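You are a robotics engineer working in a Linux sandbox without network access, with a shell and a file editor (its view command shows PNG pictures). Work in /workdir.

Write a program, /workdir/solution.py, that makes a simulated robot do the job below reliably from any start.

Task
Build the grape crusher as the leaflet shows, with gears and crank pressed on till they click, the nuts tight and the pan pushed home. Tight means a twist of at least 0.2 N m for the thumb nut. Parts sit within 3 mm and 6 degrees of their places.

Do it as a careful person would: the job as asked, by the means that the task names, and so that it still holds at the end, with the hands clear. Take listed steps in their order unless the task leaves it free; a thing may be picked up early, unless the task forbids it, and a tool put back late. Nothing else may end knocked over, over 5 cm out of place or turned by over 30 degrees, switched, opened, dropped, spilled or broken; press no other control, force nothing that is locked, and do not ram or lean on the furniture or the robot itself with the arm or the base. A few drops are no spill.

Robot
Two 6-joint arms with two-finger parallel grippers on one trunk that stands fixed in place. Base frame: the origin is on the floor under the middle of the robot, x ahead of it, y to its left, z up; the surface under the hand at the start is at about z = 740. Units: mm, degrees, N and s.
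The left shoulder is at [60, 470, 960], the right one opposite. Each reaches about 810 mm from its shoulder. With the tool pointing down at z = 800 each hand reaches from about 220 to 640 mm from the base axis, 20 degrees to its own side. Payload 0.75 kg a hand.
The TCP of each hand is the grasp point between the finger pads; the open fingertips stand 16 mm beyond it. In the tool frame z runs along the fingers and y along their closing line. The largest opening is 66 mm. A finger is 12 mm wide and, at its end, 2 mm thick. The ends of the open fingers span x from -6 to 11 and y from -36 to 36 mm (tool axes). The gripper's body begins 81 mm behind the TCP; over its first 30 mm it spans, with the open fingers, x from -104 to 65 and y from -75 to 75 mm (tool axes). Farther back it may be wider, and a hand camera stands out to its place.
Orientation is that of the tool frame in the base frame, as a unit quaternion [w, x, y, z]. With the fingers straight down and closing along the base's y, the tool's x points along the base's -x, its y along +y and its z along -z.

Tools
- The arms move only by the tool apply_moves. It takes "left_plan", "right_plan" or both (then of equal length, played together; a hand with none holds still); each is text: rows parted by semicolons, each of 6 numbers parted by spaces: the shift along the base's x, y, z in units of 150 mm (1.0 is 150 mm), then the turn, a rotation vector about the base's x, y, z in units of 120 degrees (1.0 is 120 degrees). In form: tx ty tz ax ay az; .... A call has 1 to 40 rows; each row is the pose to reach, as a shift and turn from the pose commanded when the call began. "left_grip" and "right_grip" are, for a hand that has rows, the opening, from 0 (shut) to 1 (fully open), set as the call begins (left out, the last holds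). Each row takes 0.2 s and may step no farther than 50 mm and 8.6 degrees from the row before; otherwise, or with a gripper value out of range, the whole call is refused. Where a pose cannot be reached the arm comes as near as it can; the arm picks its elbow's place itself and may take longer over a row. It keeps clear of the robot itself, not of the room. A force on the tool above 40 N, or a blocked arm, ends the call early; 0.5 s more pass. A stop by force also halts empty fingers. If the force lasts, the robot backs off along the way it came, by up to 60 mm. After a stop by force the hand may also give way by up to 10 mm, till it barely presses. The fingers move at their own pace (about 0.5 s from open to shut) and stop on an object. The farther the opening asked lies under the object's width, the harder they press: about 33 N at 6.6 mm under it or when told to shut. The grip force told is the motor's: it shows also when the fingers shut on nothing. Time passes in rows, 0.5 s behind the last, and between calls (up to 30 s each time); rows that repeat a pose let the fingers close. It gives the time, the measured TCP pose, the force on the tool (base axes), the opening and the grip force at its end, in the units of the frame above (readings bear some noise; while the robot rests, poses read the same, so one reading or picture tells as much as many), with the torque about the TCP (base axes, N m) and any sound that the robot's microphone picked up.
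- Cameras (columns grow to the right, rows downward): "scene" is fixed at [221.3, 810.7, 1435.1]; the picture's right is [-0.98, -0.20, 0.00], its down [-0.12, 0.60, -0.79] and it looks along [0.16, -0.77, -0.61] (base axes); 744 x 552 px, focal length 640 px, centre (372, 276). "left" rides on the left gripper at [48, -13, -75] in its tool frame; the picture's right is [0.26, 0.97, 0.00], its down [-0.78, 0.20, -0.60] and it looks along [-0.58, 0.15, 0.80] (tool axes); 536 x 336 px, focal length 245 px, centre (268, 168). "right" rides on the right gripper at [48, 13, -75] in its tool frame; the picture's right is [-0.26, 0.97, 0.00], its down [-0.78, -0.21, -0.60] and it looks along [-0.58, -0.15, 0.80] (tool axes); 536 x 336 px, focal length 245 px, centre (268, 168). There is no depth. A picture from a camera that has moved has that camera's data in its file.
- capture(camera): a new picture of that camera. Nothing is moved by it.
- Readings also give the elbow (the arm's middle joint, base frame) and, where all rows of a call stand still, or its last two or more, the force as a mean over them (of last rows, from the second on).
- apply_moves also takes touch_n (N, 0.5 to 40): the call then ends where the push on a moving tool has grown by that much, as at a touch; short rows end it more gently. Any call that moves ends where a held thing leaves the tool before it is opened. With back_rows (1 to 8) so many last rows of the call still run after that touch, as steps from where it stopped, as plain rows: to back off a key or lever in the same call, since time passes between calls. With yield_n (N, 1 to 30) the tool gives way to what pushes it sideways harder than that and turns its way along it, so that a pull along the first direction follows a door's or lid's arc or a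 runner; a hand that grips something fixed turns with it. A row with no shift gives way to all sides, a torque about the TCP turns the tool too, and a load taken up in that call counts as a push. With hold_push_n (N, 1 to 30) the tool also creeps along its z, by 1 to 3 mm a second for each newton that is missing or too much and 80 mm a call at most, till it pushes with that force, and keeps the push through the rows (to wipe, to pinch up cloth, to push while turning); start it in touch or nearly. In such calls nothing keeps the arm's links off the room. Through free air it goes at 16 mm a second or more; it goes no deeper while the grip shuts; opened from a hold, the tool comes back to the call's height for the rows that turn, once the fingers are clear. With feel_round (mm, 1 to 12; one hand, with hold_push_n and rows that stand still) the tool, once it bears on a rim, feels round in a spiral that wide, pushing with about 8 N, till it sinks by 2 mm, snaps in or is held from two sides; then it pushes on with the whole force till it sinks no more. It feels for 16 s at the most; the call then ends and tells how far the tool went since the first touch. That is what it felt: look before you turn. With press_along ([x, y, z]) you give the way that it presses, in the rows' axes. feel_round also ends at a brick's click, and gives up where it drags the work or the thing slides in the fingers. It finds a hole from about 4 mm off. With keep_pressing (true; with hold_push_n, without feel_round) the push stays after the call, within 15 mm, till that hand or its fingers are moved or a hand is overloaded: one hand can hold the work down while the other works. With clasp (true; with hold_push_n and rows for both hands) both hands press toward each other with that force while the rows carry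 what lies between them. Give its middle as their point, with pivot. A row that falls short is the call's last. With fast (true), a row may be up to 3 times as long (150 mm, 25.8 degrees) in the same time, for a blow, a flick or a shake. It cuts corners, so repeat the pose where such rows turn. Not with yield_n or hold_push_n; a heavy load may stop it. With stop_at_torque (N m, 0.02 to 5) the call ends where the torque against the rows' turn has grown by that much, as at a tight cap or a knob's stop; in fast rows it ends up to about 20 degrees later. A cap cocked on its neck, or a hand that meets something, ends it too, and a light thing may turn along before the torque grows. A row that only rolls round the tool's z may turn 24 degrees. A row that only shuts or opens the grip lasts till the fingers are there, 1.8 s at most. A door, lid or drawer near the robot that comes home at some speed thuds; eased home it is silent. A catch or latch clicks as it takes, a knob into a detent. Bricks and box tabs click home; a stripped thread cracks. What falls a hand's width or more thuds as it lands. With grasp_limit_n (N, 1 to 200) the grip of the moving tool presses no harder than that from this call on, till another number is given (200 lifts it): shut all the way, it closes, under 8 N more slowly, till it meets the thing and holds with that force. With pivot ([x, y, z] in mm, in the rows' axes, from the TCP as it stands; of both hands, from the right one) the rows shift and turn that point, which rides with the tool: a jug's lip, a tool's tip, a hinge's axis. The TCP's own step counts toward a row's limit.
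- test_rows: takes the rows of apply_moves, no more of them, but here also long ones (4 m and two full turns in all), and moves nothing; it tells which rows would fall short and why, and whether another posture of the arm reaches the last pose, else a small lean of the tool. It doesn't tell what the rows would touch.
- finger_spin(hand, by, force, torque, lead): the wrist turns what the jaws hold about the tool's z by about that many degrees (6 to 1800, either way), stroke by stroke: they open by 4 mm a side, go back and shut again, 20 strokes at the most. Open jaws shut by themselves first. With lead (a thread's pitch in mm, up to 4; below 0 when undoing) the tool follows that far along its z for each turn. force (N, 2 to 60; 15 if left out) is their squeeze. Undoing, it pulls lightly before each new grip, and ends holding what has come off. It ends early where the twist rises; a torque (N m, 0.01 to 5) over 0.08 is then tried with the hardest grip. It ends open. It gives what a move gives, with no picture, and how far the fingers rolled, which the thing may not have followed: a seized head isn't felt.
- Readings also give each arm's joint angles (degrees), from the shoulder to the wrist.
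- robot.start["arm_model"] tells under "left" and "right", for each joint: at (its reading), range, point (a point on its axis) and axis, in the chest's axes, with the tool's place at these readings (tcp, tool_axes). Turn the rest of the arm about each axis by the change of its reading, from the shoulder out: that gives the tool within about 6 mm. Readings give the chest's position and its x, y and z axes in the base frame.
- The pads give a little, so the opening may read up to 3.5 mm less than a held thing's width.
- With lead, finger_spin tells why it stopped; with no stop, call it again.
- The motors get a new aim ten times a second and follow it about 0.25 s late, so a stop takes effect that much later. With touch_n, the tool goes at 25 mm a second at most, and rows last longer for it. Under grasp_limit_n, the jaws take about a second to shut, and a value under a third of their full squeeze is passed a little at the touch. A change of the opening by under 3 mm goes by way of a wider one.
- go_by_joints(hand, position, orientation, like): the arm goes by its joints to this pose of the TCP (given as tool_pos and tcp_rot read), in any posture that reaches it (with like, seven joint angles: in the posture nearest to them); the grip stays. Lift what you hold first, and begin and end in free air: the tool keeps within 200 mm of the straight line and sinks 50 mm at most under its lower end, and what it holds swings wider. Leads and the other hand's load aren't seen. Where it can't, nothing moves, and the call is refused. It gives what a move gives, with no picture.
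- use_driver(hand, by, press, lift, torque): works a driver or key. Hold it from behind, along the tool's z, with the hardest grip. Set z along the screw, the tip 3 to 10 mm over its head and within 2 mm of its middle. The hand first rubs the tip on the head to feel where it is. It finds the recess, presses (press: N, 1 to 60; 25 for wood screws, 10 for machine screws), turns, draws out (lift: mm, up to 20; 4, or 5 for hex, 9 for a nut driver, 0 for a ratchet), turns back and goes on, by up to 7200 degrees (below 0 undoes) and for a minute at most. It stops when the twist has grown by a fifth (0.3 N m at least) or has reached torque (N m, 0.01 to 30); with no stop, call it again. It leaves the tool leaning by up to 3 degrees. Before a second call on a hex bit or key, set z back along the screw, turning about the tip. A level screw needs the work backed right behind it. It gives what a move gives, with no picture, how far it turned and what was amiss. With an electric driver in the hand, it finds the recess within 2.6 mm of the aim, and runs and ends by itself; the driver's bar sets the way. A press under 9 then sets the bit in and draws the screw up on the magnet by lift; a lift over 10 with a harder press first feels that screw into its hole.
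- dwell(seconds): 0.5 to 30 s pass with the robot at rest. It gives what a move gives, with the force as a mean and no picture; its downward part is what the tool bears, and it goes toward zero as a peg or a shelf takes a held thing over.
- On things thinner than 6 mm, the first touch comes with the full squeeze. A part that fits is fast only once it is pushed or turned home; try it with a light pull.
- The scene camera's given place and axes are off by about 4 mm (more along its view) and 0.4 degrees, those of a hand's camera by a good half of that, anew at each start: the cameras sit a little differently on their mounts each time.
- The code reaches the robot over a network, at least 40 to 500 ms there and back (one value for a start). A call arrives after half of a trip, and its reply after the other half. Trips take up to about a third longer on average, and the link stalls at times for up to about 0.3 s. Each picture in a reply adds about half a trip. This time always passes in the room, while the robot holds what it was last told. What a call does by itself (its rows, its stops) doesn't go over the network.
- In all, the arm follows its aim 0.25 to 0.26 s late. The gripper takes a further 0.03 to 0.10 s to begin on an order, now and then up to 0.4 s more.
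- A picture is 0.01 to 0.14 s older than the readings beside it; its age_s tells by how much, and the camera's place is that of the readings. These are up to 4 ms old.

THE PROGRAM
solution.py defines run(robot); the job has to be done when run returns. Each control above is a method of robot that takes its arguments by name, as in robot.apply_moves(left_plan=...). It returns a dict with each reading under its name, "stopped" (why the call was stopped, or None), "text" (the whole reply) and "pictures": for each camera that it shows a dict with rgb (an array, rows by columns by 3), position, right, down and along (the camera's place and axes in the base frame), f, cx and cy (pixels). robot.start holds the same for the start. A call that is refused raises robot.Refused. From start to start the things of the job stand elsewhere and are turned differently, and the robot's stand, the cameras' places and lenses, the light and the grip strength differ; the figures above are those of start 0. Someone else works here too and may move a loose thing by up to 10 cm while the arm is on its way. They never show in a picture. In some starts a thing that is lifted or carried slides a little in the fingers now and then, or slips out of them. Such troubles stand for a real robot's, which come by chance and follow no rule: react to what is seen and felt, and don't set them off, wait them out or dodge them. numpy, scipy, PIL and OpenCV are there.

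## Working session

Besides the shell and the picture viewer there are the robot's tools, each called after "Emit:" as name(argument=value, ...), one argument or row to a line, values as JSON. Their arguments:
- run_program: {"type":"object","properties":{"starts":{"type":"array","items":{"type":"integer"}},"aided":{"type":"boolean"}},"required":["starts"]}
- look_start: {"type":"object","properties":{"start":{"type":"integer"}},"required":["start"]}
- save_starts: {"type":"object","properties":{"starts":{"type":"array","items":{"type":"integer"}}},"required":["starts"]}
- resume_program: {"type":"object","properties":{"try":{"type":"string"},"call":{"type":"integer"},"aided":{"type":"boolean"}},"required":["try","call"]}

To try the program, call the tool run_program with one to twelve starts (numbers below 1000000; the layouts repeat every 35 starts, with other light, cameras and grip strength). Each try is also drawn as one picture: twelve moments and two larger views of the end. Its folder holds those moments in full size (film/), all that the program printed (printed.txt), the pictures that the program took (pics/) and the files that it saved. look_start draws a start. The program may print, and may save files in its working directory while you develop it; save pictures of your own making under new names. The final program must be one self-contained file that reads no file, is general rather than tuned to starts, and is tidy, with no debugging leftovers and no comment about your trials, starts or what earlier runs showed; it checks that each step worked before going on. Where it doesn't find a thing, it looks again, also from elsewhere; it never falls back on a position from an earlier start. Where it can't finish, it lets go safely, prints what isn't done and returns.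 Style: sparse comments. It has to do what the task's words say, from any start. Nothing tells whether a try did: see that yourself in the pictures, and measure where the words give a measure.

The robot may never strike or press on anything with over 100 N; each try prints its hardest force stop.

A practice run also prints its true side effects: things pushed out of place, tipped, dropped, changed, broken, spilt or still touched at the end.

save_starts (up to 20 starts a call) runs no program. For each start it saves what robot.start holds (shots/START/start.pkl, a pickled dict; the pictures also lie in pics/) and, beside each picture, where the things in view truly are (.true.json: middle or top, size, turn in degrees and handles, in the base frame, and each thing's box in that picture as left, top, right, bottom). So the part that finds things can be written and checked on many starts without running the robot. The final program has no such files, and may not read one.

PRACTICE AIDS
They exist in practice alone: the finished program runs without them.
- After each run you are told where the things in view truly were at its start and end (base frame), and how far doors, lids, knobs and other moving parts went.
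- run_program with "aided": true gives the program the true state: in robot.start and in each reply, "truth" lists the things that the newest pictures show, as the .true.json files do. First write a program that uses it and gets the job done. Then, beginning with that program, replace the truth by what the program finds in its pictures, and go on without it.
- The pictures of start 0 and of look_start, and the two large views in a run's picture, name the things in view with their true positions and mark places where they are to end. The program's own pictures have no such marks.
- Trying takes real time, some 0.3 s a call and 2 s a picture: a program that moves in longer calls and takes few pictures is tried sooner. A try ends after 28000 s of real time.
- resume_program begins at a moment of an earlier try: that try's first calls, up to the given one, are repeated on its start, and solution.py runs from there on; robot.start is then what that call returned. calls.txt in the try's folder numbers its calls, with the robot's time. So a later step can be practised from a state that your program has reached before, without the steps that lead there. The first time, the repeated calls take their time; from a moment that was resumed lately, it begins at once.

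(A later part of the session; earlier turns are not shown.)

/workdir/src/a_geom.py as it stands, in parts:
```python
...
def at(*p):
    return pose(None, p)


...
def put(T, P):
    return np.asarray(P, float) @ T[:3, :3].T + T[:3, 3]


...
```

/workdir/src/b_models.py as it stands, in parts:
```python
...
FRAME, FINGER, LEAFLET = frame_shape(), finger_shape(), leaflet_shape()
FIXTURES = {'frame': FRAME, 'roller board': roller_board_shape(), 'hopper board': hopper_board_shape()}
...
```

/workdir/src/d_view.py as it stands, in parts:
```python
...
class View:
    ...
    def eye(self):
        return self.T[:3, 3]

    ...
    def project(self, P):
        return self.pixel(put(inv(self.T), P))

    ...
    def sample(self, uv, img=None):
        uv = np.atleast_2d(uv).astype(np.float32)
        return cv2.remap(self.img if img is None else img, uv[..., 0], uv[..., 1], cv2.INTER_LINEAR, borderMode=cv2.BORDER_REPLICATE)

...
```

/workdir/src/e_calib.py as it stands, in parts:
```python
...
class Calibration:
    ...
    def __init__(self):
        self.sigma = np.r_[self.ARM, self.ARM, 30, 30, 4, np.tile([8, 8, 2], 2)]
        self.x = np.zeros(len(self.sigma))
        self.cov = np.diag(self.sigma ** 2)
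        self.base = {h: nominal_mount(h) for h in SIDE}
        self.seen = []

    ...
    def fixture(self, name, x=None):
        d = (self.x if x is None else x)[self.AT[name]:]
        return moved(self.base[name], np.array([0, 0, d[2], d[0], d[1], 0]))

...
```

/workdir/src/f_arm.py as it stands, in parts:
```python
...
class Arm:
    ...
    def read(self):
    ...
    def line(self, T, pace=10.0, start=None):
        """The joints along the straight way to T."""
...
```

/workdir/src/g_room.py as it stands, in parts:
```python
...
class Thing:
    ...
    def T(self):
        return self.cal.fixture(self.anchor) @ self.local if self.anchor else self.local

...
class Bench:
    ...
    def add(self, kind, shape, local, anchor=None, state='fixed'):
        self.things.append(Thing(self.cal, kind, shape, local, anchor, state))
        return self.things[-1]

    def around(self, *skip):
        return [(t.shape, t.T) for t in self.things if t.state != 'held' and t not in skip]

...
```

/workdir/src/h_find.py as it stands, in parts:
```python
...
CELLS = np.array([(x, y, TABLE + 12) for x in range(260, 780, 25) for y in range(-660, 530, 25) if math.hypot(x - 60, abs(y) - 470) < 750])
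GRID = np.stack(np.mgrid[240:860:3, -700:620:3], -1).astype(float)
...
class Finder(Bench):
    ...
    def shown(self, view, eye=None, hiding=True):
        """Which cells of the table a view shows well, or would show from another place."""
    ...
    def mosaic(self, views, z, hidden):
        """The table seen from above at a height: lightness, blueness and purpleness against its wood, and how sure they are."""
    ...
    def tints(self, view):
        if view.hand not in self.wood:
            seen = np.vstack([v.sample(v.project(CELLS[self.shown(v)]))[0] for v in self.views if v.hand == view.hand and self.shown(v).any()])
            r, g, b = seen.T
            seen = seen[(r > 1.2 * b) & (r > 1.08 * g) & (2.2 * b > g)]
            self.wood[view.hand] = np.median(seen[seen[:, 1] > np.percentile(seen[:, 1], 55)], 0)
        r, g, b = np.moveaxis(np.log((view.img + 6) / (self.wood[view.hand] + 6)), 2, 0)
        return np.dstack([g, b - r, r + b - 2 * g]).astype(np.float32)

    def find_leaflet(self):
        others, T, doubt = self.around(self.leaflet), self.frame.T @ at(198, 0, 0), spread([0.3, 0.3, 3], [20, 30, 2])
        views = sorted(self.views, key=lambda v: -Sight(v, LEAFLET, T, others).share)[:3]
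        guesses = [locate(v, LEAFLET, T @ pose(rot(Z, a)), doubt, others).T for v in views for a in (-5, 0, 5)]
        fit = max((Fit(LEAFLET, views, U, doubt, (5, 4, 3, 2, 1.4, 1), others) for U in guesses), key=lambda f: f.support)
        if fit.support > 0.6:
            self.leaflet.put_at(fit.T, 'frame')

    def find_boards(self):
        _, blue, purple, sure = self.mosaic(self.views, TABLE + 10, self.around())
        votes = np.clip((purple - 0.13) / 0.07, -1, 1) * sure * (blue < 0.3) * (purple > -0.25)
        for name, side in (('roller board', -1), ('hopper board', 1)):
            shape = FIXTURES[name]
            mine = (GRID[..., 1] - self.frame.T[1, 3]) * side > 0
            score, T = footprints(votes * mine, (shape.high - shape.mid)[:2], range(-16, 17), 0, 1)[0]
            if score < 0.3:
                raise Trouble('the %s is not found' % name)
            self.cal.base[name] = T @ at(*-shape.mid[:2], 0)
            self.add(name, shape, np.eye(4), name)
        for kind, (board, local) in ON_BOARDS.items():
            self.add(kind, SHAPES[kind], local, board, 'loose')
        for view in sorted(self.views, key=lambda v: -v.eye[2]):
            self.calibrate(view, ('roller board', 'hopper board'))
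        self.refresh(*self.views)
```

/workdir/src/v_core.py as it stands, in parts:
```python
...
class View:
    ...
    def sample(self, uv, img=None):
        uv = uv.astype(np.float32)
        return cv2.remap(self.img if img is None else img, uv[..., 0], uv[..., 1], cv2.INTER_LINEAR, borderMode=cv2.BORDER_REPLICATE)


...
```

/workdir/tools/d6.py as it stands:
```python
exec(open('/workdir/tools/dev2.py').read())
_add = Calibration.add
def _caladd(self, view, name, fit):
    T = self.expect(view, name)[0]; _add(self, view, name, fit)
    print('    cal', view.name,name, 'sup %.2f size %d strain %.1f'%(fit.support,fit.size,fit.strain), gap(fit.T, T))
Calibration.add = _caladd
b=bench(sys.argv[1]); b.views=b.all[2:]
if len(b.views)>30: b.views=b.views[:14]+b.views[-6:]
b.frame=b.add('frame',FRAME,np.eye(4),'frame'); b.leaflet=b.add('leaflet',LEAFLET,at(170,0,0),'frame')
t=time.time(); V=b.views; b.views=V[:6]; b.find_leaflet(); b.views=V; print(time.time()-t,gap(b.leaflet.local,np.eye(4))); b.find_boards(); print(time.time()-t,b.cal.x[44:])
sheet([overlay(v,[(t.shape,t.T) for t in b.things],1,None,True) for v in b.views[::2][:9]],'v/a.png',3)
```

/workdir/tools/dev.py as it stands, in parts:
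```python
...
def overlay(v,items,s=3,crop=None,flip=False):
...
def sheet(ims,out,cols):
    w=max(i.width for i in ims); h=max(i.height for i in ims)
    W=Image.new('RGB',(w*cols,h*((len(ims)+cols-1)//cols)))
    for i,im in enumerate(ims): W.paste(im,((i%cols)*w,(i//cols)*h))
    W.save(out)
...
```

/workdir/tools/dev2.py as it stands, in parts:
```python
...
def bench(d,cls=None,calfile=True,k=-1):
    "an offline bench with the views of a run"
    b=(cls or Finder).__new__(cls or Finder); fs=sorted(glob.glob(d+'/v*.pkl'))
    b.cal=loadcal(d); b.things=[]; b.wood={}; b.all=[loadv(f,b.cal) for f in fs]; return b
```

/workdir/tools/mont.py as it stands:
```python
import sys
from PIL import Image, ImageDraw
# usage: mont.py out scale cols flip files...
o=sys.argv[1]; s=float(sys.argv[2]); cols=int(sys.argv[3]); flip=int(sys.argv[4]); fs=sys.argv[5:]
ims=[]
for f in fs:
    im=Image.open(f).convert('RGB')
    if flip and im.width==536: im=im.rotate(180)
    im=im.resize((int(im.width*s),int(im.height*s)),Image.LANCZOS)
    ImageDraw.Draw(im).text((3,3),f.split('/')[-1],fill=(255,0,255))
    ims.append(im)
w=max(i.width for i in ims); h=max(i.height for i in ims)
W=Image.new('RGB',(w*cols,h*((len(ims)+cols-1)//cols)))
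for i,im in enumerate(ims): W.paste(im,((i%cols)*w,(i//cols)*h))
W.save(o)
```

```bash
cd /workdir && cat > tools/d7.py <<'EOF'
exec(open('/workdir/tools/dev2.py').read())
for d in sys.argv[1:]:
    b=bench(d); b.views=b.all[2:]
    if len(b.views)>30: b.views=b.views[:14]+b.views[-6:]
    b.frame=b.add('frame',FRAME,np.eye(4),'frame'); b.leaflet=b.add('leaflet',LEAFLET,at(170,0,0),'frame'); b.find_leaflet()
    M=np.dstack(b.mosaic(b.views,750,b.around())); print(b.wood)
    F=b.frame.T[:3,3]
    for nm,(x,y) in dict(rb=(100,-230),rb2=(-60,-380),hb=(30,200),table=(-200,0),table2=(120,0),t3=(0,-520)).items():
        i,j=int((F[0]+x-240)/3),int((F[1]+y+700)/3); print(nm,np.median(M[i-5:i+5,j-5:j+5].reshape(-1,4),0),end=' ')
    print()
EOF
python3 tools/d7.py runs/016_start1 runs/016_start6
```

```text
{'left': array([157.89, 122.68,  83.02], dtype=float32), 'right': array([153.34, 117.72,  87.96], dtype=float32)}
rb [-0.53  0.04  0.08  0.99] rb2 [-0.68  0.13  0.11  0.99] hb [-0.38 -0.02  0.18  0.98] table [ 0.02 -0.1  -0.08  0.99] table2 [ 0.34  0.02 -0.18  0.99] t3 [ 0.08 -0.04 -0.09  0.97] 
{'left': array([208.27, 173.72, 138.22], dtype=float32), 'right': array([142.89, 113.17,  80.16], dtype=float32)}
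rb [-0.34  0.14  0.23  0.99] rb2 [-0.48  0.21  0.27  0.99] hb [-0.46 -0.1   0.18  0.99] table [-0.05 -0.11 -0.    0.99] table2 [0.42 0.19 0.   0.99] t3 [0.34 0.13 0.04 0.99] 
```

```bash
cd /workdir && python3 - <<'EOF'
s=open('src/h_find.py').read()
s=s.replace("v.sample(v.project(CELLS[self.shown(v)]))[0] for","v.sample(v.project(CELLS[None, self.shown(v)]))[0] for")
open('src/h_find.py','w').write(s)
s=open('src/d_view.py').read()
s=s.replace("uv = np.atleast_2d(uv).astype(np.float32)","uv = uv.astype(np.float32)")
open('src/d_view.py','w').write(s)
EOF
python3 tools/d7.py runs/016_start1 runs/016_start6; python3 tools/d6.py runs/016_start1 | awk 'NR<3||/hopper/||!/cal/';  python3 tools/d6.py runs/016_start6 | awk 'NR<3||!/cal/'; cat src/[a-k]_*.py src/x_dev.py src/t5.py > solution.py
```

```text
{'left': array([197.88, 164.4 , 112.76], dtype=float32), 'right': array([173.05, 140.  ,  98.33], dtype=float32)}
rb [-0.7   0.05  0.19  0.99] rb2 [-0.84  0.14  0.22  0.99] hb [-0.66 -0.09  0.23  0.98] table [-0.17 -0.1   0.02  0.99] table2 [ 0.17  0.02 -0.07  0.99] t3 [-0.09 -0.03  0.02  0.97] 
{'left': array([230.87, 201.36, 161.74], dtype=float32), 'right': array([196.75, 164.76, 129.91], dtype=float32)}
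rb [-0.7  -0.    0.18  0.99] rb2 [-0.84  0.06  0.22  0.99] hb [-0.6  -0.15  0.21  0.99] table [-0.26 -0.19  0.01  0.99] table2 [ 0.13  0.07 -0.02  0.99] t3 [-0.02 -0.02 -0.01  0.99] 
0.5265111923217773 [ -0.15   0.16  -0.36 207.16  -5.92   1.29]
    cal v005 roller board sup 0.84 size 541 strain 0.2 [ 0.01 -0.    0.66 -1.25  1.    0.01]
    cal v048 hopper board sup 0.72 size 335 strain 6.6 [ -0.05  -0.01   0.71 -20.71  -4.33   0.15]
    cal v052 hopper board sup 0.62 size 757 strain 3.8 [-0.22 -0.03 -0.32 -2.74  0.94  0.31]
    cal v002 hopper board sup 0.83 size 237 strain 4.4 [ 0.16 -0.22 -0.03  1.8   0.8   0.57]
2.3298909664154053 [ 42.65 -13.03   0.31  -1.09   0.34   0.75 -20.16  -3.32   0.42]
0.5910792350769043 [ -0.12  -0.06   2.18 176.65   8.5    0.87]
    cal v005 roller board sup 0.81 size 418 strain 0.0 [-0.02 -0.    0.07 -0.23  0.52 -0.03]
2.26914644241333 [-1.15 29.17  0.33  0.51  0.23  0.28  0.96 -0.09  0.13]
```

```bash
cd /workdir && python3 - <<'EOF'
s=open('src/h_find.py').read()
s=s.replace("sure * (blue < 0.3) * (purple > -0.25)","sure * (blue < 0.22) * (purple > -0.25)")
s=s.replace("range(-16, 17), 0, 1)[0]","range(-16, 17), 12, 1)[0]")
open('src/h_find.py','w').write(s)
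EOF
python3 tools/d6.py runs/016_start1 | awk 'NR<3||/hopper/||!/cal/';  python3 tools/d6.py runs/016_start6 | awk 'NR<3||!/cal/'; cat src/[a-k]_*.py src/x_dev.py src/t5.py > solution.py
```

```text
0.601839542388916 [ -0.15   0.16  -0.36 207.16  -5.92   1.29]
    cal v005 roller board sup 0.83 size 564 strain 0.8 [ 0.01 -0.   -1.24  4.94  1.9   0.01]
    cal v048 hopper board sup 0.72 size 335 strain 8.7 [ -0.06  -0.01   0.71 -23.9   -4.37   0.17]
    cal v052 hopper board sup 0.62 size 757 strain 4.0 [-0.23 -0.03 -0.33 -2.85  0.91  0.29]
    cal v002 hopper board sup 0.83 size 237 strain 4.3 [ 0.16 -0.22 -0.03  1.78  0.81  0.57]
2.7420618534088135 [ 42.46 -13.15   0.31   5.11   1.21  -1.25 -23.21  -3.41   0.41]
0.619218111038208 [ -0.12  -0.06   2.18 176.65   8.5    0.87]
    cal v005 roller board sup 0.81 size 418 strain 0.0 [-0.02 -0.    0.07 -0.23  0.52 -0.03]
2.43254017829895 [-1.15 29.17  0.33  0.51  0.23  0.28  0.96 -0.09  0.13]
```

```bash
cd /workdir && cat >> tools/d6.py <<'EOF'
if len(sys.argv)>2:
    l,blue,purple,sure=b.mosaic(b.views,750,[(FRAME,b.frame.T),(LEAFLET,b.leaflet.T)])
    votes = np.clip((purple - 0.13) / 0.07, -1, 1) * sure * (blue < 0.22) * (purple > -0.25)
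    im=Image.fromarray((128+127*votes).astype(np.uint8)).resize((GRID.shape[1]*3,GRID.shape[0]*3)).convert('RGB'); d=ImageDraw.Draw(im)
    for n in ('roller board','hopper board'):
        for T,c in ((b.cal.base[n],'red'),(b.cal.fixture(n),'lime')):
            P=put(T,FIXTURES[n].solids[0][[0,2,6,4,0]]); d.line([(p[1]+700,p[0]-240) for p in P],fill=c)
    sheet([im.rotate(180)]+[overlay(v,[(t.shape,t.T) for t in b.things],1,None,True) for v in b.views[-6:]][:0],'v/b.png',1)
    sheet([overlay(v,[(t.shape,t.T) for t in b.things],1,None,True) for v in b.views[-6:]],'v/a.png',3)
EOF
python3 tools/d6.py runs/016_start1 1 >/dev/null; python3 tools/mont.py v/c.png 1 1 0 v/b.png v/a.png
```

```text
(no output)
```

View /workdir/v/c.png

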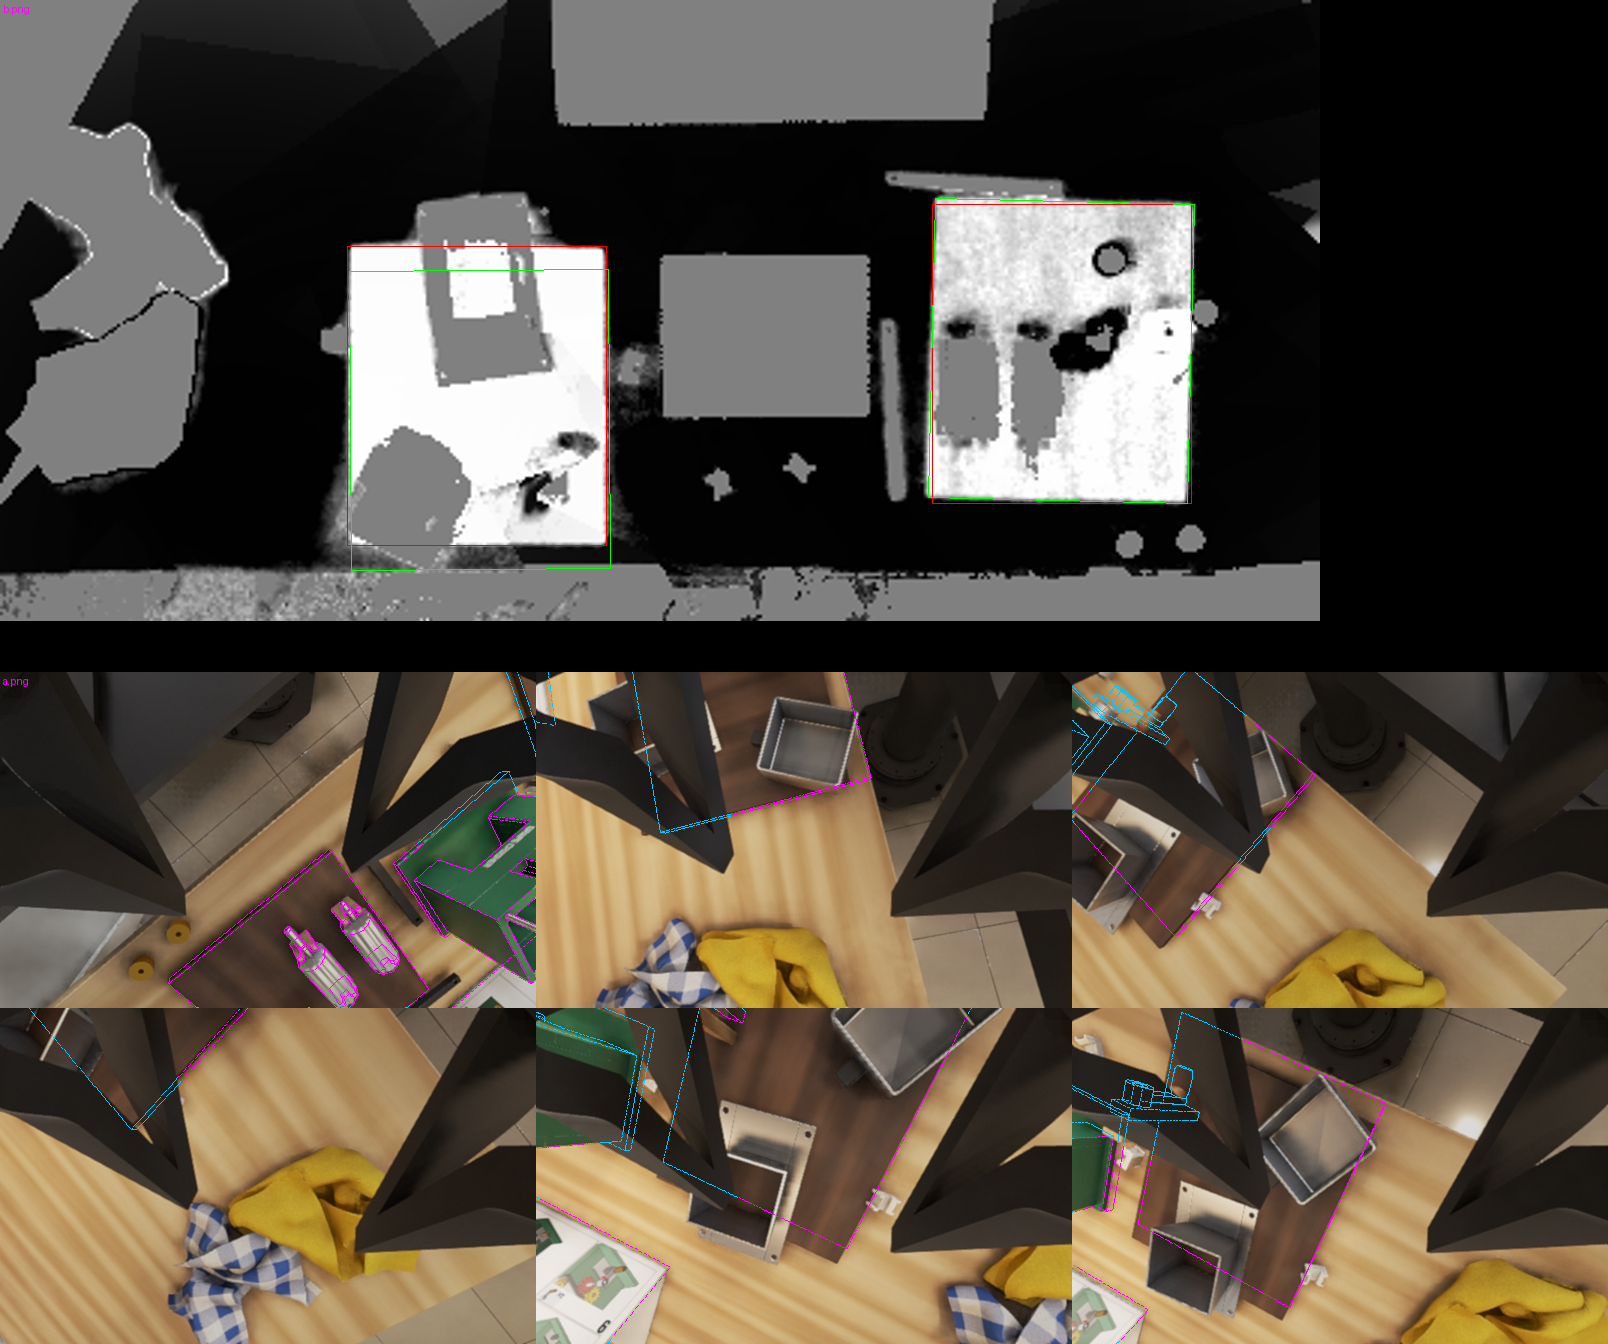

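```bash
cd /workdir && sed -i 's/np.tile(\[8, 8, 2\], 2)/np.tile([2.5, 2.5, 0.8], 2)/' src/e_calib.py && sed -i 's/range(-16, 17), 12, 1)\[0\]/range(-16, 17), 0, 1)[0]/' src/h_find.py && cat src/[a-k]_*.py src/x_dev.py src/t5.py > solution.py
```

```text
(no output)
```

Emit:
run_program(
  starts=[0,1,2,4,5,6,7,11,12,13,20,28],
  aided=true,
)

```text
start 0: the program ran to its end; ended at 187 s after 84 calls; force stops 0; side effects: none; picture: runs/017_start0/film.png
truly, at the start (base frame, mm): mash pan middle [348.0, 315.0, 773.0], turned 81.0 degrees; bearing block middle [623.0, 59.0, 748.0], turned 89.0 degrees; bearing block middle [349.0, -38.0, 748.0], turned 29.0 degrees; bearing block middle [442.0, 83.0, 748.0], turned -59.0 degrees; bearing block middle [472.0, 389.0, 748.0], turned -45.0 degrees; short shaft roller middle [434.0, -255.0, 776.0], turned -86.0 degrees; long shaft roller middle [428.0, -326.0, 776.0], turned -86.0 degrees; clamp bar middle [443.0, -521.0, 749.0], turned 176.0 degrees; clamp bar middle [664.0, -437.0, 747.0], turned -94.0 degrees; hopper middle [601.0, 258.0, 775.0], turned -15.0 degrees; gear middle [490.0, -388.0, 795.0], turned -86.0 degrees; gear middle [494.0, -452.0, 795.0], turned -86.0 degrees; crank middle [366.0, 153.0, 798.0], turned -90.0 degrees; thumb nut middle [304.0, -232.0, 748.0], turned -22.0 degrees; thumb nut middle [560.0, -285.0, 759.0], turned -61.0 degrees; thumb nut middle [315.0, -414.0, 748.0], turned 32.0 degrees
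truly, at the end (base frame, mm): mash pan middle [348.0, 315.0, 773.0], turned 81.0 degrees; bearing block middle [623.0, 59.0, 748.0], turned 89.0 degrees; bearing block middle [442.0, 83.0, 748.0], turned -59.0 degrees; bearing block middle [472.0, 389.0, 748.0], turned -45.0 degrees; short shaft roller middle [434.0, -255.0, 776.0], turned -86.0 degrees; long shaft roller middle [428.0, -326.0, 776.0], turned -86.0 degrees; clamp bar middle [443.0, -521.0, 749.0], turned 176.0 degrees; clamp bar middle [664.0, -437.0, 747.0], turned -94.0 degrees; hopper middle [601.0, 258.0, 775.0], turned -15.0 degrees; gear middle [490.0, -388.0, 795.0], turned -86.0 degrees; gear middle [494.0, -452.0, 795.0], turned -86.0 degrees; crank middle [366.0, 153.0, 798.0], turned -90.0 degrees; thumb nut middle [315.0, -414.0, 748.0], turned 32.0 degrees; thumb nut middle [554.0, -347.0, 759.0], turned 27.0 degrees; cocktail napkin middle [405.0, 598.0, 755.0], its own corners [[382.0, 620.0, 744.0], [371.0, 720.0, 741.0], [394.0, 536.0, 773.0], [487.0, 552.0, 740.0]], 32% lying open; hopper board middle [440.0, 242.0, 787.0], turned -90.0 degrees
views 18 39 things 12

start 1: the program ran to its end; ended at 156 s after 86 calls; force stops 1, the hardest at 44 N; side effects: none; picture: runs/017_start1/film.png
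truly, at the start (base frame, mm): mash pan middle [360.0, 218.0, 773.0], turned 62.0 degrees; bearing block middle [385.0, -182.0, 748.0], turned -125.0 degrees; bearing block middle [485.0, -16.0, 749.0], turned -16.0 degrees; bearing block middle [370.0, -103.0, 748.0], turned -151.0 degrees; bearing block middle [512.0, 282.0, 754.0], turned 90.0 degrees; short shaft roller middle [468.0, -344.0, 776.0], turned -92.0 degrees; long shaft roller middle [456.0, -413.0, 776.0], turned -92.0 degrees; clamp bar middle [442.0, -275.0, 749.0], turned -178.0 degrees; clamp bar middle [665.0, -358.0, 749.0], turned 86.0 degrees; hopper middle [561.0, 136.0, 776.0], turned 7.0 degrees; gear middle [512.0, -481.0, 795.0], turned -92.0 degrees; gear middle [510.0, -545.0, 795.0], turned -92.0 degrees; crank middle [382.0, 52.0, 798.0], turned -90.0 degrees; thumb nut middle [306.0, -510.0, 748.0], turned -43.0 degrees; thumb nut middle [311.0, -571.0, 748.0], turned 134.0 degrees; thumb nut middle [589.0, -495.0, 759.0], turned -79.0 degrees
truly, at the end (base frame, mm): mash pan middle [360.0, 218.0, 773.0], turned 62.0 degrees; bearing block middle [385.0, -182.0, 748.0], turned -125.0 degrees; bearing block middle [485.0, -16.0, 749.0], turned -16.0 degrees; bearing block middle [370.0, -103.0, 748.0], turned -151.0 degrees; bearing block middle [512.0, 282.0, 754.0], turned 90.0 degrees; short shaft roller middle [468.0, -344.0, 776.0], turned -92.0 degrees; long shaft roller middle [456.0, -413.0, 776.0], turned -92.0 degrees; clamp bar middle [442.0, -275.0, 749.0], turned -178.0 degrees; clamp bar middle [665.0, -358.0, 749.0], turned 86.0 degrees; hopper middle [561.0, 136.0, 776.0], turned 7.0 degrees; gear middle [512.0, -481.0, 795.0], turned -92.0 degrees; gear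 middle [510.0, -545.0, 795.0], turned -89.0 degrees; crank middle [382.0, 52.0, 798.0], turned -90.0 degrees; thumb nut middle [320.0, -483.0, 748.0], turned -44.0 degrees; thumb nut middle [537.0, -585.0, 750.0], turned 50.0 degrees; thumb nut middle [311.0, -571.0, 748.0], turned 134.0 degrees
views 19 40 things 12

start 2: the program ran to its end; ended at 168 s after 81 calls; force stops 0; side effects: none; picture: runs/017_start2/film.png
truly, at the start (base frame, mm): mash pan middle [364.0, 336.0, 773.0], turned -26.0 degrees; bearing block middle [429.0, 167.0, 759.0], turned 164.0 degrees; bearing block middle [303.0, -18.0, 748.0], turned -22.0 degrees; bearing block middle [274.0, 121.0, 757.0], turned -37.0 degrees; bearing block middle [274.0, 51.0, 748.0], turned 111.0 degrees; short shaft roller middle [404.0, -244.0, 776.0], turned -90.0 degrees; long shaft roller middle [394.0, -314.0, 776.0], turned -90.0 degrees; clamp bar middle [638.0, -359.0, 750.0], turned -179.0 degrees; clamp bar middle [477.0, -497.0, 749.0], turned 173.0 degrees; hopper middle [518.0, 241.0, 776.0], turned -91.0 degrees; gear middle [452.0, -380.0, 795.0], turned -90.0 degrees; gear middle [452.0, -444.0, 795.0], turned -90.0 degrees; crank middle [357.0, 156.0, 798.0], turned -91.0 degrees; thumb nut middle [561.0, -218.0, 759.0], turned 95.0 degrees; thumb nut middle [300.0, -255.0, 759.0], turned -29.0 degrees; thumb nut middle [271.0, -162.0, 748.0], turned 140.0 degrees
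truly, at the end (base frame, mm): mash pan middle [364.0, 336.0, 773.0], turned -26.0 degrees; bearing block middle [429.0, 167.0, 759.0], turned 164.0 degrees; bearing block middle [303.0, -18.0, 748.0], turned -22.0 degrees; bearing block middle [274.0, 121.0, 757.0], turned -37.0 degrees; bearing block middle [274.0, 51.0, 748.0], turned 111.0 degrees; short shaft roller middle [404.0, -244.0, 776.0], turned -90.0 degrees; long shaft roller middle [394.0, -314.0, 776.0], turned -90.0 degrees; clamp bar middle [638.0, -359.0, 750.0], turned -179.0 degrees; clamp bar middle [477.0, -497.0, 749.0], turned 173.0 degrees; hopper middle [518.0, 241.0, 776.0], turned -91.0 degrees; gear middle [452.0, -380.0, 795.0], turned -90.0 degrees; gear middle [452.0, -444.0, 795.0], turned -90.0 degrees; crank middle [357.0, 156.0, 798.0], turned -91.0 degrees; thumb nut middle [561.0, -218.0, 759.0], turned 95.0 degrees; thumb nut middle [300.0, -255.0, 759.0], turned -29.0 degrees; thumb nut middle [271.0, -162.0, 748.0], turned 140.0 degrees
views 17 39 things 11

start 4: the program ran to its end; ended at 196 s after 87 calls; force stops 0; side effects: none; picture: runs/017_start4/film.png
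truly, at the start (base frame, mm): mash pan middle [425.0, 360.0, 773.0], turned -27.0 degrees; bearing block middle [560.0, 121.0, 749.0], turned 3.0 degrees; bearing block middle [332.0, 0.0, 748.0], turned 7.0 degrees; bearing block middle [365.0, -77.0, 748.0], turned 121.0 degrees; bearing block middle [531.0, 391.0, 759.0], turned -42.0 degrees; short shaft roller middle [451.0, -275.0, 776.0], turned -82.0 degrees; long shaft roller middle [451.0, -346.0, 776.0], turned -82.0 degrees; clamp bar middle [587.0, -356.0, 760.0], turned -82.0 degrees; clamp bar middle [649.0, -388.0, 760.0], turned 83.0 degrees; hopper middle [680.0, 311.0, 774.0], turned -168.0 degrees; gear middle [517.0, -404.0, 795.0], turned -82.0 degrees; gear middle [526.0, -467.0, 795.0], turned -82.0 degrees; crank middle [445.0, 170.0, 798.0], turned -85.0 degrees; thumb nut middle [699.0, -312.0, 748.0], turned -113.0 degrees; thumb nut middle [650.0, -249.0, 748.0], turned 156.0 degrees; thumb nut middle [355.0, -154.0, 748.0], turned 16.0 degrees
truly, at the end (base frame, mm): mash pan middle [425.0, 360.0, 773.0], turned -27.0 degrees; bearing block middle [477.0, 103.0, 749.0], turned 15.0 degrees; bearing block middle [332.0, 0.0, 748.0], turned 7.0 degrees; bearing block middle [365.0, -77.0, 748.0], turned 121.0 degrees; bearing block middle [531.0, 391.0, 759.0], turned -42.0 degrees; short shaft roller middle [451.0, -275.0, 776.0], turned -82.0 degrees; long shaft roller middle [451.0, -346.0, 776.0], turned -82.0 degrees; clamp bar middle [587.0, -356.0, 760.0], turned -82.0 degrees; clamp bar middle [649.0, -388.0, 760.0], turned 83.0 degrees; hopper middle [680.0, 311.0, 774.0], turned -168.0 degrees; gear middle [517.0, -404.0, 795.0], turned -82.0 degrees; gear middle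 [526.0, -467.0, 795.0], turned -82.0 degrees; crank middle [445.0, 170.0, 798.0], turned -85.0 degrees; thumb nut middle [699.0, -312.0, 748.0], turned -113.0 degrees; thumb nut middle [650.0, -249.0, 748.0], turned 156.0 degrees; thumb nut middle [355.0, -154.0, 748.0], turned 16.0 degrees
views 20 42 things 11

start 5: the program ran to its end; ended at 164 s after 83 calls; force stops 0; side effects: none; picture: runs/017_start5/film.png
truly, at the start (base frame, mm): mash pan middle [390.0, 346.0, 773.0], turned 101.0 degrees; bearing block middle [541.0, 32.0, 748.0], turned -150.0 degrees; bearing block middle [298.0, 164.0, 748.0], turned 94.0 degrees; bearing block middle [480.0, 96.0, 759.0], turned 144.0 degrees; bearing block middle [362.0, 158.0, 759.0], turned 88.0 degrees; short shaft roller middle [455.0, -294.0, 776.0], turned -90.0 degrees; long shaft roller middle [445.0, -364.0, 776.0], turned -90.0 degrees; clamp bar middle [536.0, -541.0, 747.0], turned -177.0 degrees; clamp bar middle [622.0, -465.0, 760.0], turned 8.0 degrees; hopper middle [600.0, 237.0, 776.0], turned 21.0 degrees; gear middle [503.0, -430.0, 795.0], turned -90.0 degrees; gear middle [503.0, -494.0, 795.0], turned -90.0 degrees; crank middle [407.0, 135.0, 798.0], turned -94.0 degrees; thumb nut middle [667.0, -371.0, 748.0], turned -169.0 degrees; thumb nut middle [572.0, -399.0, 759.0], turned -128.0 degrees; thumb nut middle [558.0, -344.0, 759.0], turned 156.0 degrees
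truly, at the end (base frame, mm): mash pan middle [390.0, 346.0, 773.0], turned 101.0 degrees; bearing block middle [541.0, 32.0, 748.0], turned -150.0 degrees; bearing block middle [298.0, 164.0, 748.0], turned 94.0 degrees; bearing block middle [480.0, 96.0, 759.0], turned 144.0 degrees; bearing block middle [375.0, 223.0, 759.0], turned 86.0 degrees; short shaft roller middle [455.0, -294.0, 776.0], turned -90.0 degrees; long shaft roller middle [445.0, -364.0, 776.0], turned -90.0 degrees; clamp bar middle [536.0, -541.0, 747.0], turned -177.0 degrees; clamp bar middle [622.0, -465.0, 760.0], turned 8.0 degrees; hopper middle [600.0, 237.0, 776.0], turned 21.0 degrees; gear middle [503.0, -430.0, 795.0], turned -90.0 degrees; gear middle [503.0, -494.0, 795.0], turned -90.0 degrees; crank middle [407.0, 135.0, 798.0], turned -94.0 degrees; thumb nut middle [667.0, -371.0, 748.0], turned -169.0 degrees; thumb nut middle [572.0, -399.0, 759.0], turned -128.0 degrees; thumb nut middle [558.0, -344.0, 759.0], turned 156.0 degrees
views 18 40 things 11

start 6: the program ran to its end; ended at 165 s after 82 calls; force stops 0; side effects: none; picture: runs/017_start6/film.png
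truly, at the start (base frame, mm): mash pan middle [373.0, 262.0, 773.0], turned -66.0 degrees; bearing block middle [399.0, -106.0, 748.0], turned -114.0 degrees; bearing block middle [313.0, 117.0, 748.0], turned 6.0 degrees; bearing block middle [600.0, 138.0, 759.0], turned -179.0 degrees; bearing block middle [629.0, 17.0, 748.0], turned 50.0 degrees; short shaft roller middle [455.0, -294.0, 776.0], turned -90.0 degrees; long shaft roller middle [445.0, -364.0, 776.0], turned -90.0 degrees; clamp bar middle [701.0, -403.0, 750.0], turned -180.0 degrees; clamp bar middle [694.0, -344.0, 750.0], turned -171.0 degrees; hopper middle [576.0, 334.0, 776.0], turned -107.0 degrees; gear middle [503.0, -430.0, 795.0], turned -90.0 degrees; gear middle [503.0, -494.0, 795.0], turned -90.0 degrees; crank middle [450.0, 104.0, 798.0], turned -86.0 degrees; thumb nut middle [306.0, -355.0, 748.0], turned -84.0 degrees; thumb nut middle [398.0, -535.0, 752.0], turned 179.0 degrees; thumb nut middle [635.0, -460.0, 759.0], turned -125.0 degrees
truly, at the end (base frame, mm): mash pan middle [373.0, 262.0, 773.0], turned -66.0 degrees; bearing block middle [399.0, -106.0, 748.0], turned -114.0 degrees; bearing block middle [313.0, 117.0, 748.0], turned 6.0 degrees; bearing block middle [600.0, 138.0, 759.0], turned -179.0 degrees; bearing block middle [629.0, 17.0, 748.0], turned 50.0 degrees; short shaft roller middle [455.0, -294.0, 776.0], turned -90.0 degrees; long shaft roller middle [445.0, -364.0, 776.0], turned -90.0 degrees; clamp bar middle [701.0, -403.0, 750.0], turned -180.0 degrees; clamp bar middle [694.0, -344.0, 750.0], turned -171.0 degrees; hopper middle [576.0, 334.0, 776.0], turned -107.0 degrees; gear middle [503.0, -430.0, 795.0], turned -90.0 degrees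; gear middle [503.0, -494.0, 795.0], turned -90.0 degrees; crank middle [450.0, 104.0, 798.0], turned -86.0 degrees; thumb nut middle [306.0, -355.0, 748.0], turned -84.0 degrees; thumb nut middle [398.0, -535.0, 752.0], turned 179.0 degrees; thumb nut middle [635.0, -460.0, 759.0], turned -125.0 degrees
views 19 38 things 11

start 7: the program ran to its end; ended at 195 s after 90 calls; force stops 0; side effects: none; picture: runs/017_start7/film.png
truly, at the start (base frame, mm): mash pan middle [385.0, 368.0, 770.0], turned -47.0 degrees; bearing block middle [464.0, 69.0, 752.0], turned 50.0 degrees; bearing block middle [352.0, -88.0, 748.0], turned -138.0 degrees; bearing block middle [524.0, 43.0, 748.0], turned 139.0 degrees; bearing block middle [306.0, -110.0, 748.0], turned -24.0 degrees; short shaft roller middle [454.0, -294.0, 776.0], turned -90.0 degrees; long shaft roller middle [444.0, -364.0, 776.0], turned -90.0 degrees; clamp bar middle [495.0, -226.0, 749.0], turned -179.0 degrees; clamp bar middle [675.0, -432.0, 749.0], turned 95.0 degrees; hopper middle [618.0, 263.0, 776.0], turned -67.0 degrees; gear middle [502.0, -430.0, 795.0], turned -90.0 degrees; gear middle [503.0, -494.0, 795.0], turned -90.0 degrees; crank middle [459.0, 125.0, 798.0], turned -84.0 degrees; thumb nut middle [488.0, -532.0, 751.0], turned 179.0 degrees; thumb nut middle [367.0, -237.0, 748.0], turned -127.0 degrees; thumb nut middle [584.0, -533.0, 751.0], turned 137.0 degrees
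truly, at the end (base frame, mm): mash pan middle [385.0, 368.0, 770.0], turned -47.0 degrees; bearing block middle [464.0, 69.0, 752.0], turned 50.0 degrees; bearing block middle [352.0, -88.0, 748.0], turned -138.0 degrees; bearing block middle [524.0, 43.0, 748.0], turned 139.0 degrees; bearing block middle [306.0, -110.0, 748.0], turned -24.0 degrees; short shaft roller middle [454.0, -294.0, 776.0], turned -90.0 degrees; long shaft roller middle [444.0, -364.0, 776.0], turned -90.0 degrees; clamp bar middle [495.0, -226.0, 749.0], turned -179.0 degrees; clamp bar middle [675.0, -432.0, 749.0], turned 95.0 degrees; hopper middle [618.0, 263.0, 776.0], turned -67.0 degrees; gear middle [502.0, -430.0, 795.0], turned -90.0 degrees; gear middle [503.0, -494.0, 795.0], turned -90.0 degrees; crank middle [459.0, 125.0, 798.0], turned -84.0 degrees; thumb nut middle [488.0, -532.0, 751.0], turned 179.0 degrees; thumb nut middle [367.0, -237.0, 748.0], turned -127.0 degrees; thumb nut middle [584.0, -533.0, 751.0], turned 137.0 degrees
views 20 43 things 12

start 11: the program ran to its end; ended at 160 s after 83 calls; force stops 0; side effects: none; picture: runs/017_start11/film.png
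truly, at the start (base frame, mm): mash pan middle [521.0, 324.0, 773.0], turned -85.0 degrees; bearing block middle [434.0, -53.0, 748.0], turned -75.0 degrees; bearing block middle [418.0, 110.0, 748.0], turned 33.0 degrees; bearing block middle [473.0, 82.0, 748.0], turned -173.0 degrees; bearing block middle [364.0, 326.0, 748.0], turned 75.0 degrees; short shaft roller middle [505.0, -244.0, 776.0], turned -90.0 degrees; long shaft roller middle [495.0, -314.0, 776.0], turned -90.0 degrees; clamp bar middle [721.0, -392.0, 749.0], turned -86.0 degrees; clamp bar middle [493.0, -502.0, 755.0], turned 92.0 degrees; hopper middle [696.0, 334.0, 776.0], turned 133.0 degrees; gear middle [553.0, -380.0, 795.0], turned -90.0 degrees; gear middle [553.0, -444.0, 795.0], turned -90.0 degrees; crank middle [508.0, 159.0, 798.0], turned -85.0 degrees; thumb nut middle [391.0, -244.0, 759.0], turned 7.0 degrees; thumb nut middle [379.0, -287.0, 751.0], turned -21.0 degrees; thumb nut middle [406.0, -184.0, 748.0], turned -148.0 degrees
truly, at the end (base frame, mm): mash pan middle [521.0, 324.0, 773.0], turned -85.0 degrees; bearing block middle [434.0, -53.0, 748.0], turned -75.0 degrees; bearing block middle [473.0, 82.0, 748.0], turned -173.0 degrees; bearing block middle [364.0, 326.0, 748.0], turned 75.0 degrees; short shaft roller middle [505.0, -244.0, 776.0], turned -90.0 degrees; long shaft roller middle [495.0, -314.0, 776.0], turned -90.0 degrees; clamp bar middle [721.0, -392.0, 749.0], turned -86.0 degrees; clamp bar middle [493.0, -502.0, 755.0], turned 92.0 degrees; hopper middle [696.0, 334.0, 776.0], turned 133.0 degrees; gear middle [553.0, -380.0, 795.0], turned -90.0 degrees; gear middle [553.0, -444.0, 795.0], turned -90.0 degrees; crank middle [508.0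, 159.0, 798.0], turned -85.0 degrees; thumb nut middle [391.0, -244.0, 759.0], turned 7.0 degrees; thumb nut middle [379.0, -287.0, 751.0], turned -21.0 degrees; thumb nut middle [406.0, -184.0, 748.0], turned -148.0 degrees; thumb nut middle [574.0, -487.0, 748.0], turned -106.0 degrees
views 18 40 things 11

start 12: the program ran to its end; ended at 204 s after 89 calls; force stops 0; side effects: none; picture: runs/017_start12/film.png
truly, at the start (base frame, mm): mash pan middle [429.0, 474.0, 768.0], turned 141.0 degrees; bearing block middle [614.0, 129.0, 748.0], turned 106.0 degrees; bearing block middle [495.0, 240.0, 759.0], turned -117.0 degrees; bearing block middle [337.0, -30.0, 748.0], turned 44.0 degrees; bearing block middle [358.0, 133.0, 748.0], turned 59.0 degrees; short shaft roller middle [469.0, -211.0, 776.0], turned -88.0 degrees; long shaft roller middle [461.0, -282.0, 776.0], turned -88.0 degrees; clamp bar middle [376.0, -493.0, 749.0], turned -163.0 degrees; clamp bar middle [697.0, -229.0, 749.0], turned -95.0 degrees; hopper middle [637.0, 340.0, 776.0], turned -71.0 degrees; gear middle [521.0, -346.0, 795.0], turned -88.0 degrees; gear middle [523.0, -410.0, 795.0], turned -88.0 degrees; crank middle [434.0, 210.0, 798.0], turned -89.0 degrees; thumb nut middle [615.0, -301.0, 759.0], turned 81.0 degrees; thumb nut middle [643.0, -443.0, 752.0], turned 16.0 degrees; thumb nut middle [382.0, -409.0, 759.0], turned -164.0 degrees
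truly, at the end (base frame, mm): mash pan middle [429.0, 474.0, 768.0], turned 141.0 degrees; bearing block middle [614.0, 129.0, 748.0], turned 106.0 degrees; bearing block middle [495.0, 240.0, 759.0], turned -117.0 degrees; bearing block middle [337.0, -30.0, 748.0], turned 44.0 degrees; bearing block middle [358.0, 133.0, 748.0], turned 59.0 degrees; short shaft roller middle [469.0, -211.0, 776.0], turned -88.0 degrees; long shaft roller middle [461.0, -282.0, 776.0], turned -88.0 degrees; clamp bar middle [376.0, -493.0, 749.0], turned -163.0 degrees; clamp bar middle [697.0, -229.0, 749.0], turned -95.0 degrees; hopper middle [637.0, 340.0, 776.0], turned -71.0 degrees; gear middle [521.0, -346.0, 795.0], turned -88.0 degrees; gear middle [523.0, -410.0, 795.0], turned -88.0 degrees; crank middle [434.0, 210.0, 798.0], turned -89.0 degrees; thumb nut middle [615.0, -301.0, 759.0], turned 81.0 degrees; thumb nut middle [643.0, -443.0, 752.0], turned 16.0 degrees; thumb nut middle [382.0, -409.0, 759.0], turned -164.0 degrees
views 20 42 things 12

start 13: the program ran to its end; ended at 177 s after 87 calls; force stops 0; side effects: none; picture: runs/017_start13/film.png
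truly, at the start (base frame, mm): mash pan middle [393.0, 330.0, 773.0], turned -19.0 degrees; bearing block middle [482.0, 184.0, 759.0], turned -106.0 degrees; bearing block middle [621.0, 41.0, 748.0], turned 179.0 degrees; bearing block middle [334.0, 209.0, 748.0], turned 6.0 degrees; bearing block middle [492.0, 116.0, 749.0], turned 43.0 degrees; short shaft roller middle [487.0, -243.0, 776.0], turned -91.0 degrees; long shaft roller middle [476.0, -313.0, 776.0], turned -91.0 degrees; clamp bar middle [591.0, -311.0, 760.0], turned 89.0 degrees; clamp bar middle [506.0, -541.0, 749.0], turned -15.0 degrees; hopper middle [620.0, 357.0, 776.0], turned -6.0 degrees; gear middle [532.0, -380.0, 795.0], turned -91.0 degrees; gear middle [530.0, -444.0, 795.0], turned -91.0 degrees; crank middle [426.0, 184.0, 798.0], turned -97.0 degrees; thumb nut middle [586.0, -489.0, 752.0], turned -8.0 degrees; thumb nut middle [306.0, -190.0, 748.0], turned -63.0 degrees; thumb nut middle [307.0, -453.0, 748.0], turned 134.0 degrees
truly, at the end (base frame, mm): mash pan middle [393.0, 330.0, 773.0], turned -19.0 degrees; bearing block middle [482.0, 184.0, 759.0], turned -106.0 degrees; bearing block middle [334.0, 209.0, 748.0], turned 6.0 degrees; bearing block middle [492.0, 116.0, 749.0], turned 43.0 degrees; short shaft roller middle [487.0, -243.0, 776.0], turned -91.0 degrees; long shaft roller middle [476.0, -313.0, 776.0], turned -91.0 degrees; clamp bar middle [591.0, -311.0, 760.0], turned 89.0 degrees; clamp bar middle [506.0, -541.0, 749.0], turned -15.0 degrees; hopper middle [620.0, 357.0, 776.0], turned -6.0 degrees; gear middle [532.0, -380.0, 795.0], turned -91.0 degrees; gear middle [530.0, -444.0, 795.0], turned -91.0 degrees; crank middle [426.0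, 184.0, 798.0], turned -97.0 degrees; thumb nut middle [586.0, -489.0, 752.0], turned -8.0 degrees; thumb nut middle [306.0, -190.0, 748.0], turned -63.0 degrees; thumb nut middle [307.0, -453.0, 748.0], turned 134.0 degrees; thumb nut middle [495.0, -390.0, 759.0], turned -149.0 degrees
views 18 42 things 12

start 20: the program ran to its end; ended at 193 s after 90 calls; force stops 0; side effects: none; picture: runs/017_start20/film.png
truly, at the start (base frame, mm): mash pan middle [427.0, 439.0, 773.0], turned 74.0 degrees; bearing block middle [317.0, 280.0, 759.0], turned -72.0 degrees; bearing block middle [670.0, 318.0, 748.0], turned -139.0 degrees; bearing block middle [367.0, 111.0, 748.0], turned 117.0 degrees; bearing block middle [311.0, -17.0, 748.0], turned -15.0 degrees; short shaft roller middle [442.0, -232.0, 776.0], turned -82.0 degrees; long shaft roller middle [441.0, -303.0, 776.0], turned -82.0 degrees; clamp bar middle [677.0, -343.0, 749.0], turned 83.0 degrees; clamp bar middle [619.0, -306.0, 760.0], turned -82.0 degrees; hopper middle [552.0, 305.0, 776.0], turned -99.0 degrees; gear middle [508.0, -360.0, 795.0], turned -82.0 degrees; gear middle [517.0, -423.0, 795.0], turned -82.0 degrees; crank middle [382.0, 240.0, 798.0], turned -99.0 degrees; thumb nut middle [349.0, -92.0, 748.0], turned -40.0 degrees; thumb nut middle [434.0, -480.0, 752.0], turned 12.0 degrees; thumb nut middle [328.0, -345.0, 752.0], turned -83.0 degrees
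truly, at the end (base frame, mm): mash pan middle [427.0, 439.0, 773.0], turned 74.0 degrees; bearing block middle [317.0, 280.0, 759.0], turned -72.0 degrees; bearing block middle [670.0, 318.0, 748.0], turned -139.0 degrees; bearing block middle [404.0, -32.0, 748.0], turned -14.0 degrees; short shaft roller middle [442.0, -232.0, 776.0], turned -82.0 degrees; long shaft roller middle [441.0, -303.0, 776.0], turned -82.0 degrees; clamp bar middle [677.0, -343.0, 749.0], turned 83.0 degrees; clamp bar middle [619.0, -306.0, 760.0], turned -82.0 degrees; hopper middle [552.0, 305.0, 776.0], turned -99.0 degrees; gear middle [508.0, -360.0, 795.0], turned -82.0 degrees; gear middle [517.0, -423.0, 795.0], turned -82.0 degrees; crank middle [382.0, 240.0, 798.0], turned -99.0 degrees; thumb nut middle [349.0, -92.0, 748.0], turned -40.0 degrees; thumb nut middle [434.0, -480.0, 752.0], turned 12.0 degrees; thumb nut middle [328.0, -345.0, 752.0], turned -83.0 degrees; thumb nut middle [394.0, -140.0, 748.0], turned -30.0 degrees
views 20 43 things 12

start 28: the program crashed; ended at 50 s after 25 calls; force stops 0; side effects: none; picture: runs/017_start28/film.png
truly, at the start (base frame, mm): mash pan middle [317.0, 462.0, 773.0], turned -165.0 degrees; bearing block middle [623.0, 239.0, 748.0], turned 165.0 degrees; bearing block middle [277.0, 254.0, 759.0], turned 51.0 degrees; bearing block middle [615.0, 385.0, 748.0], turned 35.0 degrees; bearing block middle [346.0, 152.0, 748.0], turned -43.0 degrees; short shaft roller middle [405.0, -144.0, 776.0], turned -90.0 degrees; long shaft roller middle [395.0, -214.0, 776.0], turned -90.0 degrees; clamp bar middle [473.0, -382.0, 750.0], turned -180.0 degrees; clamp bar middle [657.0, -258.0,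 749.0], turned -125.0 degrees; hopper middle [483.0, 327.0, 776.0], turned -97.0 degrees; gear middle [453.0, -280.0, 795.0], turned -90.0 degrees; gear middle [453.0, -344.0, 795.0], turned -90.0 degrees; crank middle [335.0, 268.0, 798.0], turned -98.0 degrees; thumb nut middle [548.0, -200.0, 759.0], turned -178.0 degrees; thumb nut middle [383.0, -443.0, 748.0], turned -172.0 degrees; thumb nut middle [280.0, -286.0, 751.0], turned 64.0 degrees
truly, at the end (base frame, mm): mash pan middle [317.0, 462.0, 773.0], turned -165.0 degrees; bearing block middle [623.0, 239.0, 748.0], turned 165.0 degrees; bearing block middle [277.0, 254.0, 759.0], turned 51.0 degrees; bearing block middle [615.0, 385.0, 748.0], turned 35.0 degrees; bearing block middle [346.0, 152.0, 748.0], turned -43.0 degrees; short shaft roller middle [405.0, -144.0, 776.0], turned -90.0 degrees; long shaft roller middle [395.0, -214.0, 776.0], turned -90.0 degrees; clamp bar middle [473.0, -382.0, 750.0], turned -180.0 degrees; clamp bar middle [657.0, -258.0, 749.0], turned -125.0 degrees; hopper middle [483.0, 327.0, 776.0], turned -97.0 degrees; gear middle [453.0, -280.0, 795.0], turned -90.0 degrees; gear middle [453.0, -344.0, 795.0], turned -90.0 degrees; crank middle [335.0, 268.0, 798.0], turned -98.0 degrees; thumb nut middle [548.0, -200.0, 759.0], turned -178.0 degrees; thumb nut middle [323.0, -408.0, 748.0], turned 31.0 degrees; thumb nut middle [383.0, -443.0, 748.0], turned -172.0 degrees
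Traceback (most recent call last):
  File "solution.py", line 1262, in run
    b.begin()
    ~~~~~~~^^
  File "solution.py", line 1112, in begin
    self.survey(self.views)
    ~~~~~~~~~~~^^^^^^^^^^^^
  File "solution.py", line 1165, in survey
    self.travel(arm, T[k])
    ~~~~~~~~~~~^^^^^^^^^^^
  File "solution.py", line 981, in travel
    self.route(arm, arm.joints(goal) if goal.ndim == 2 else goal, step)
    ~~~~~~~~~~^^^^^^^^^^^^^^^^^^^^^^^^^^^^^^^^^^^^^^^^^^^^^^^^^^^^^^^^^
  File "solution.py", line 1001, in route
    raise Trouble('the %s arm was stopped on its way: %s' % (arm.h, stop))
<run_path>.Trouble: the right arm was stopped on its way: stopped in row 10 (right hand): the arm was blocked (hand on something outside); the commanded pose is now the measured one
```

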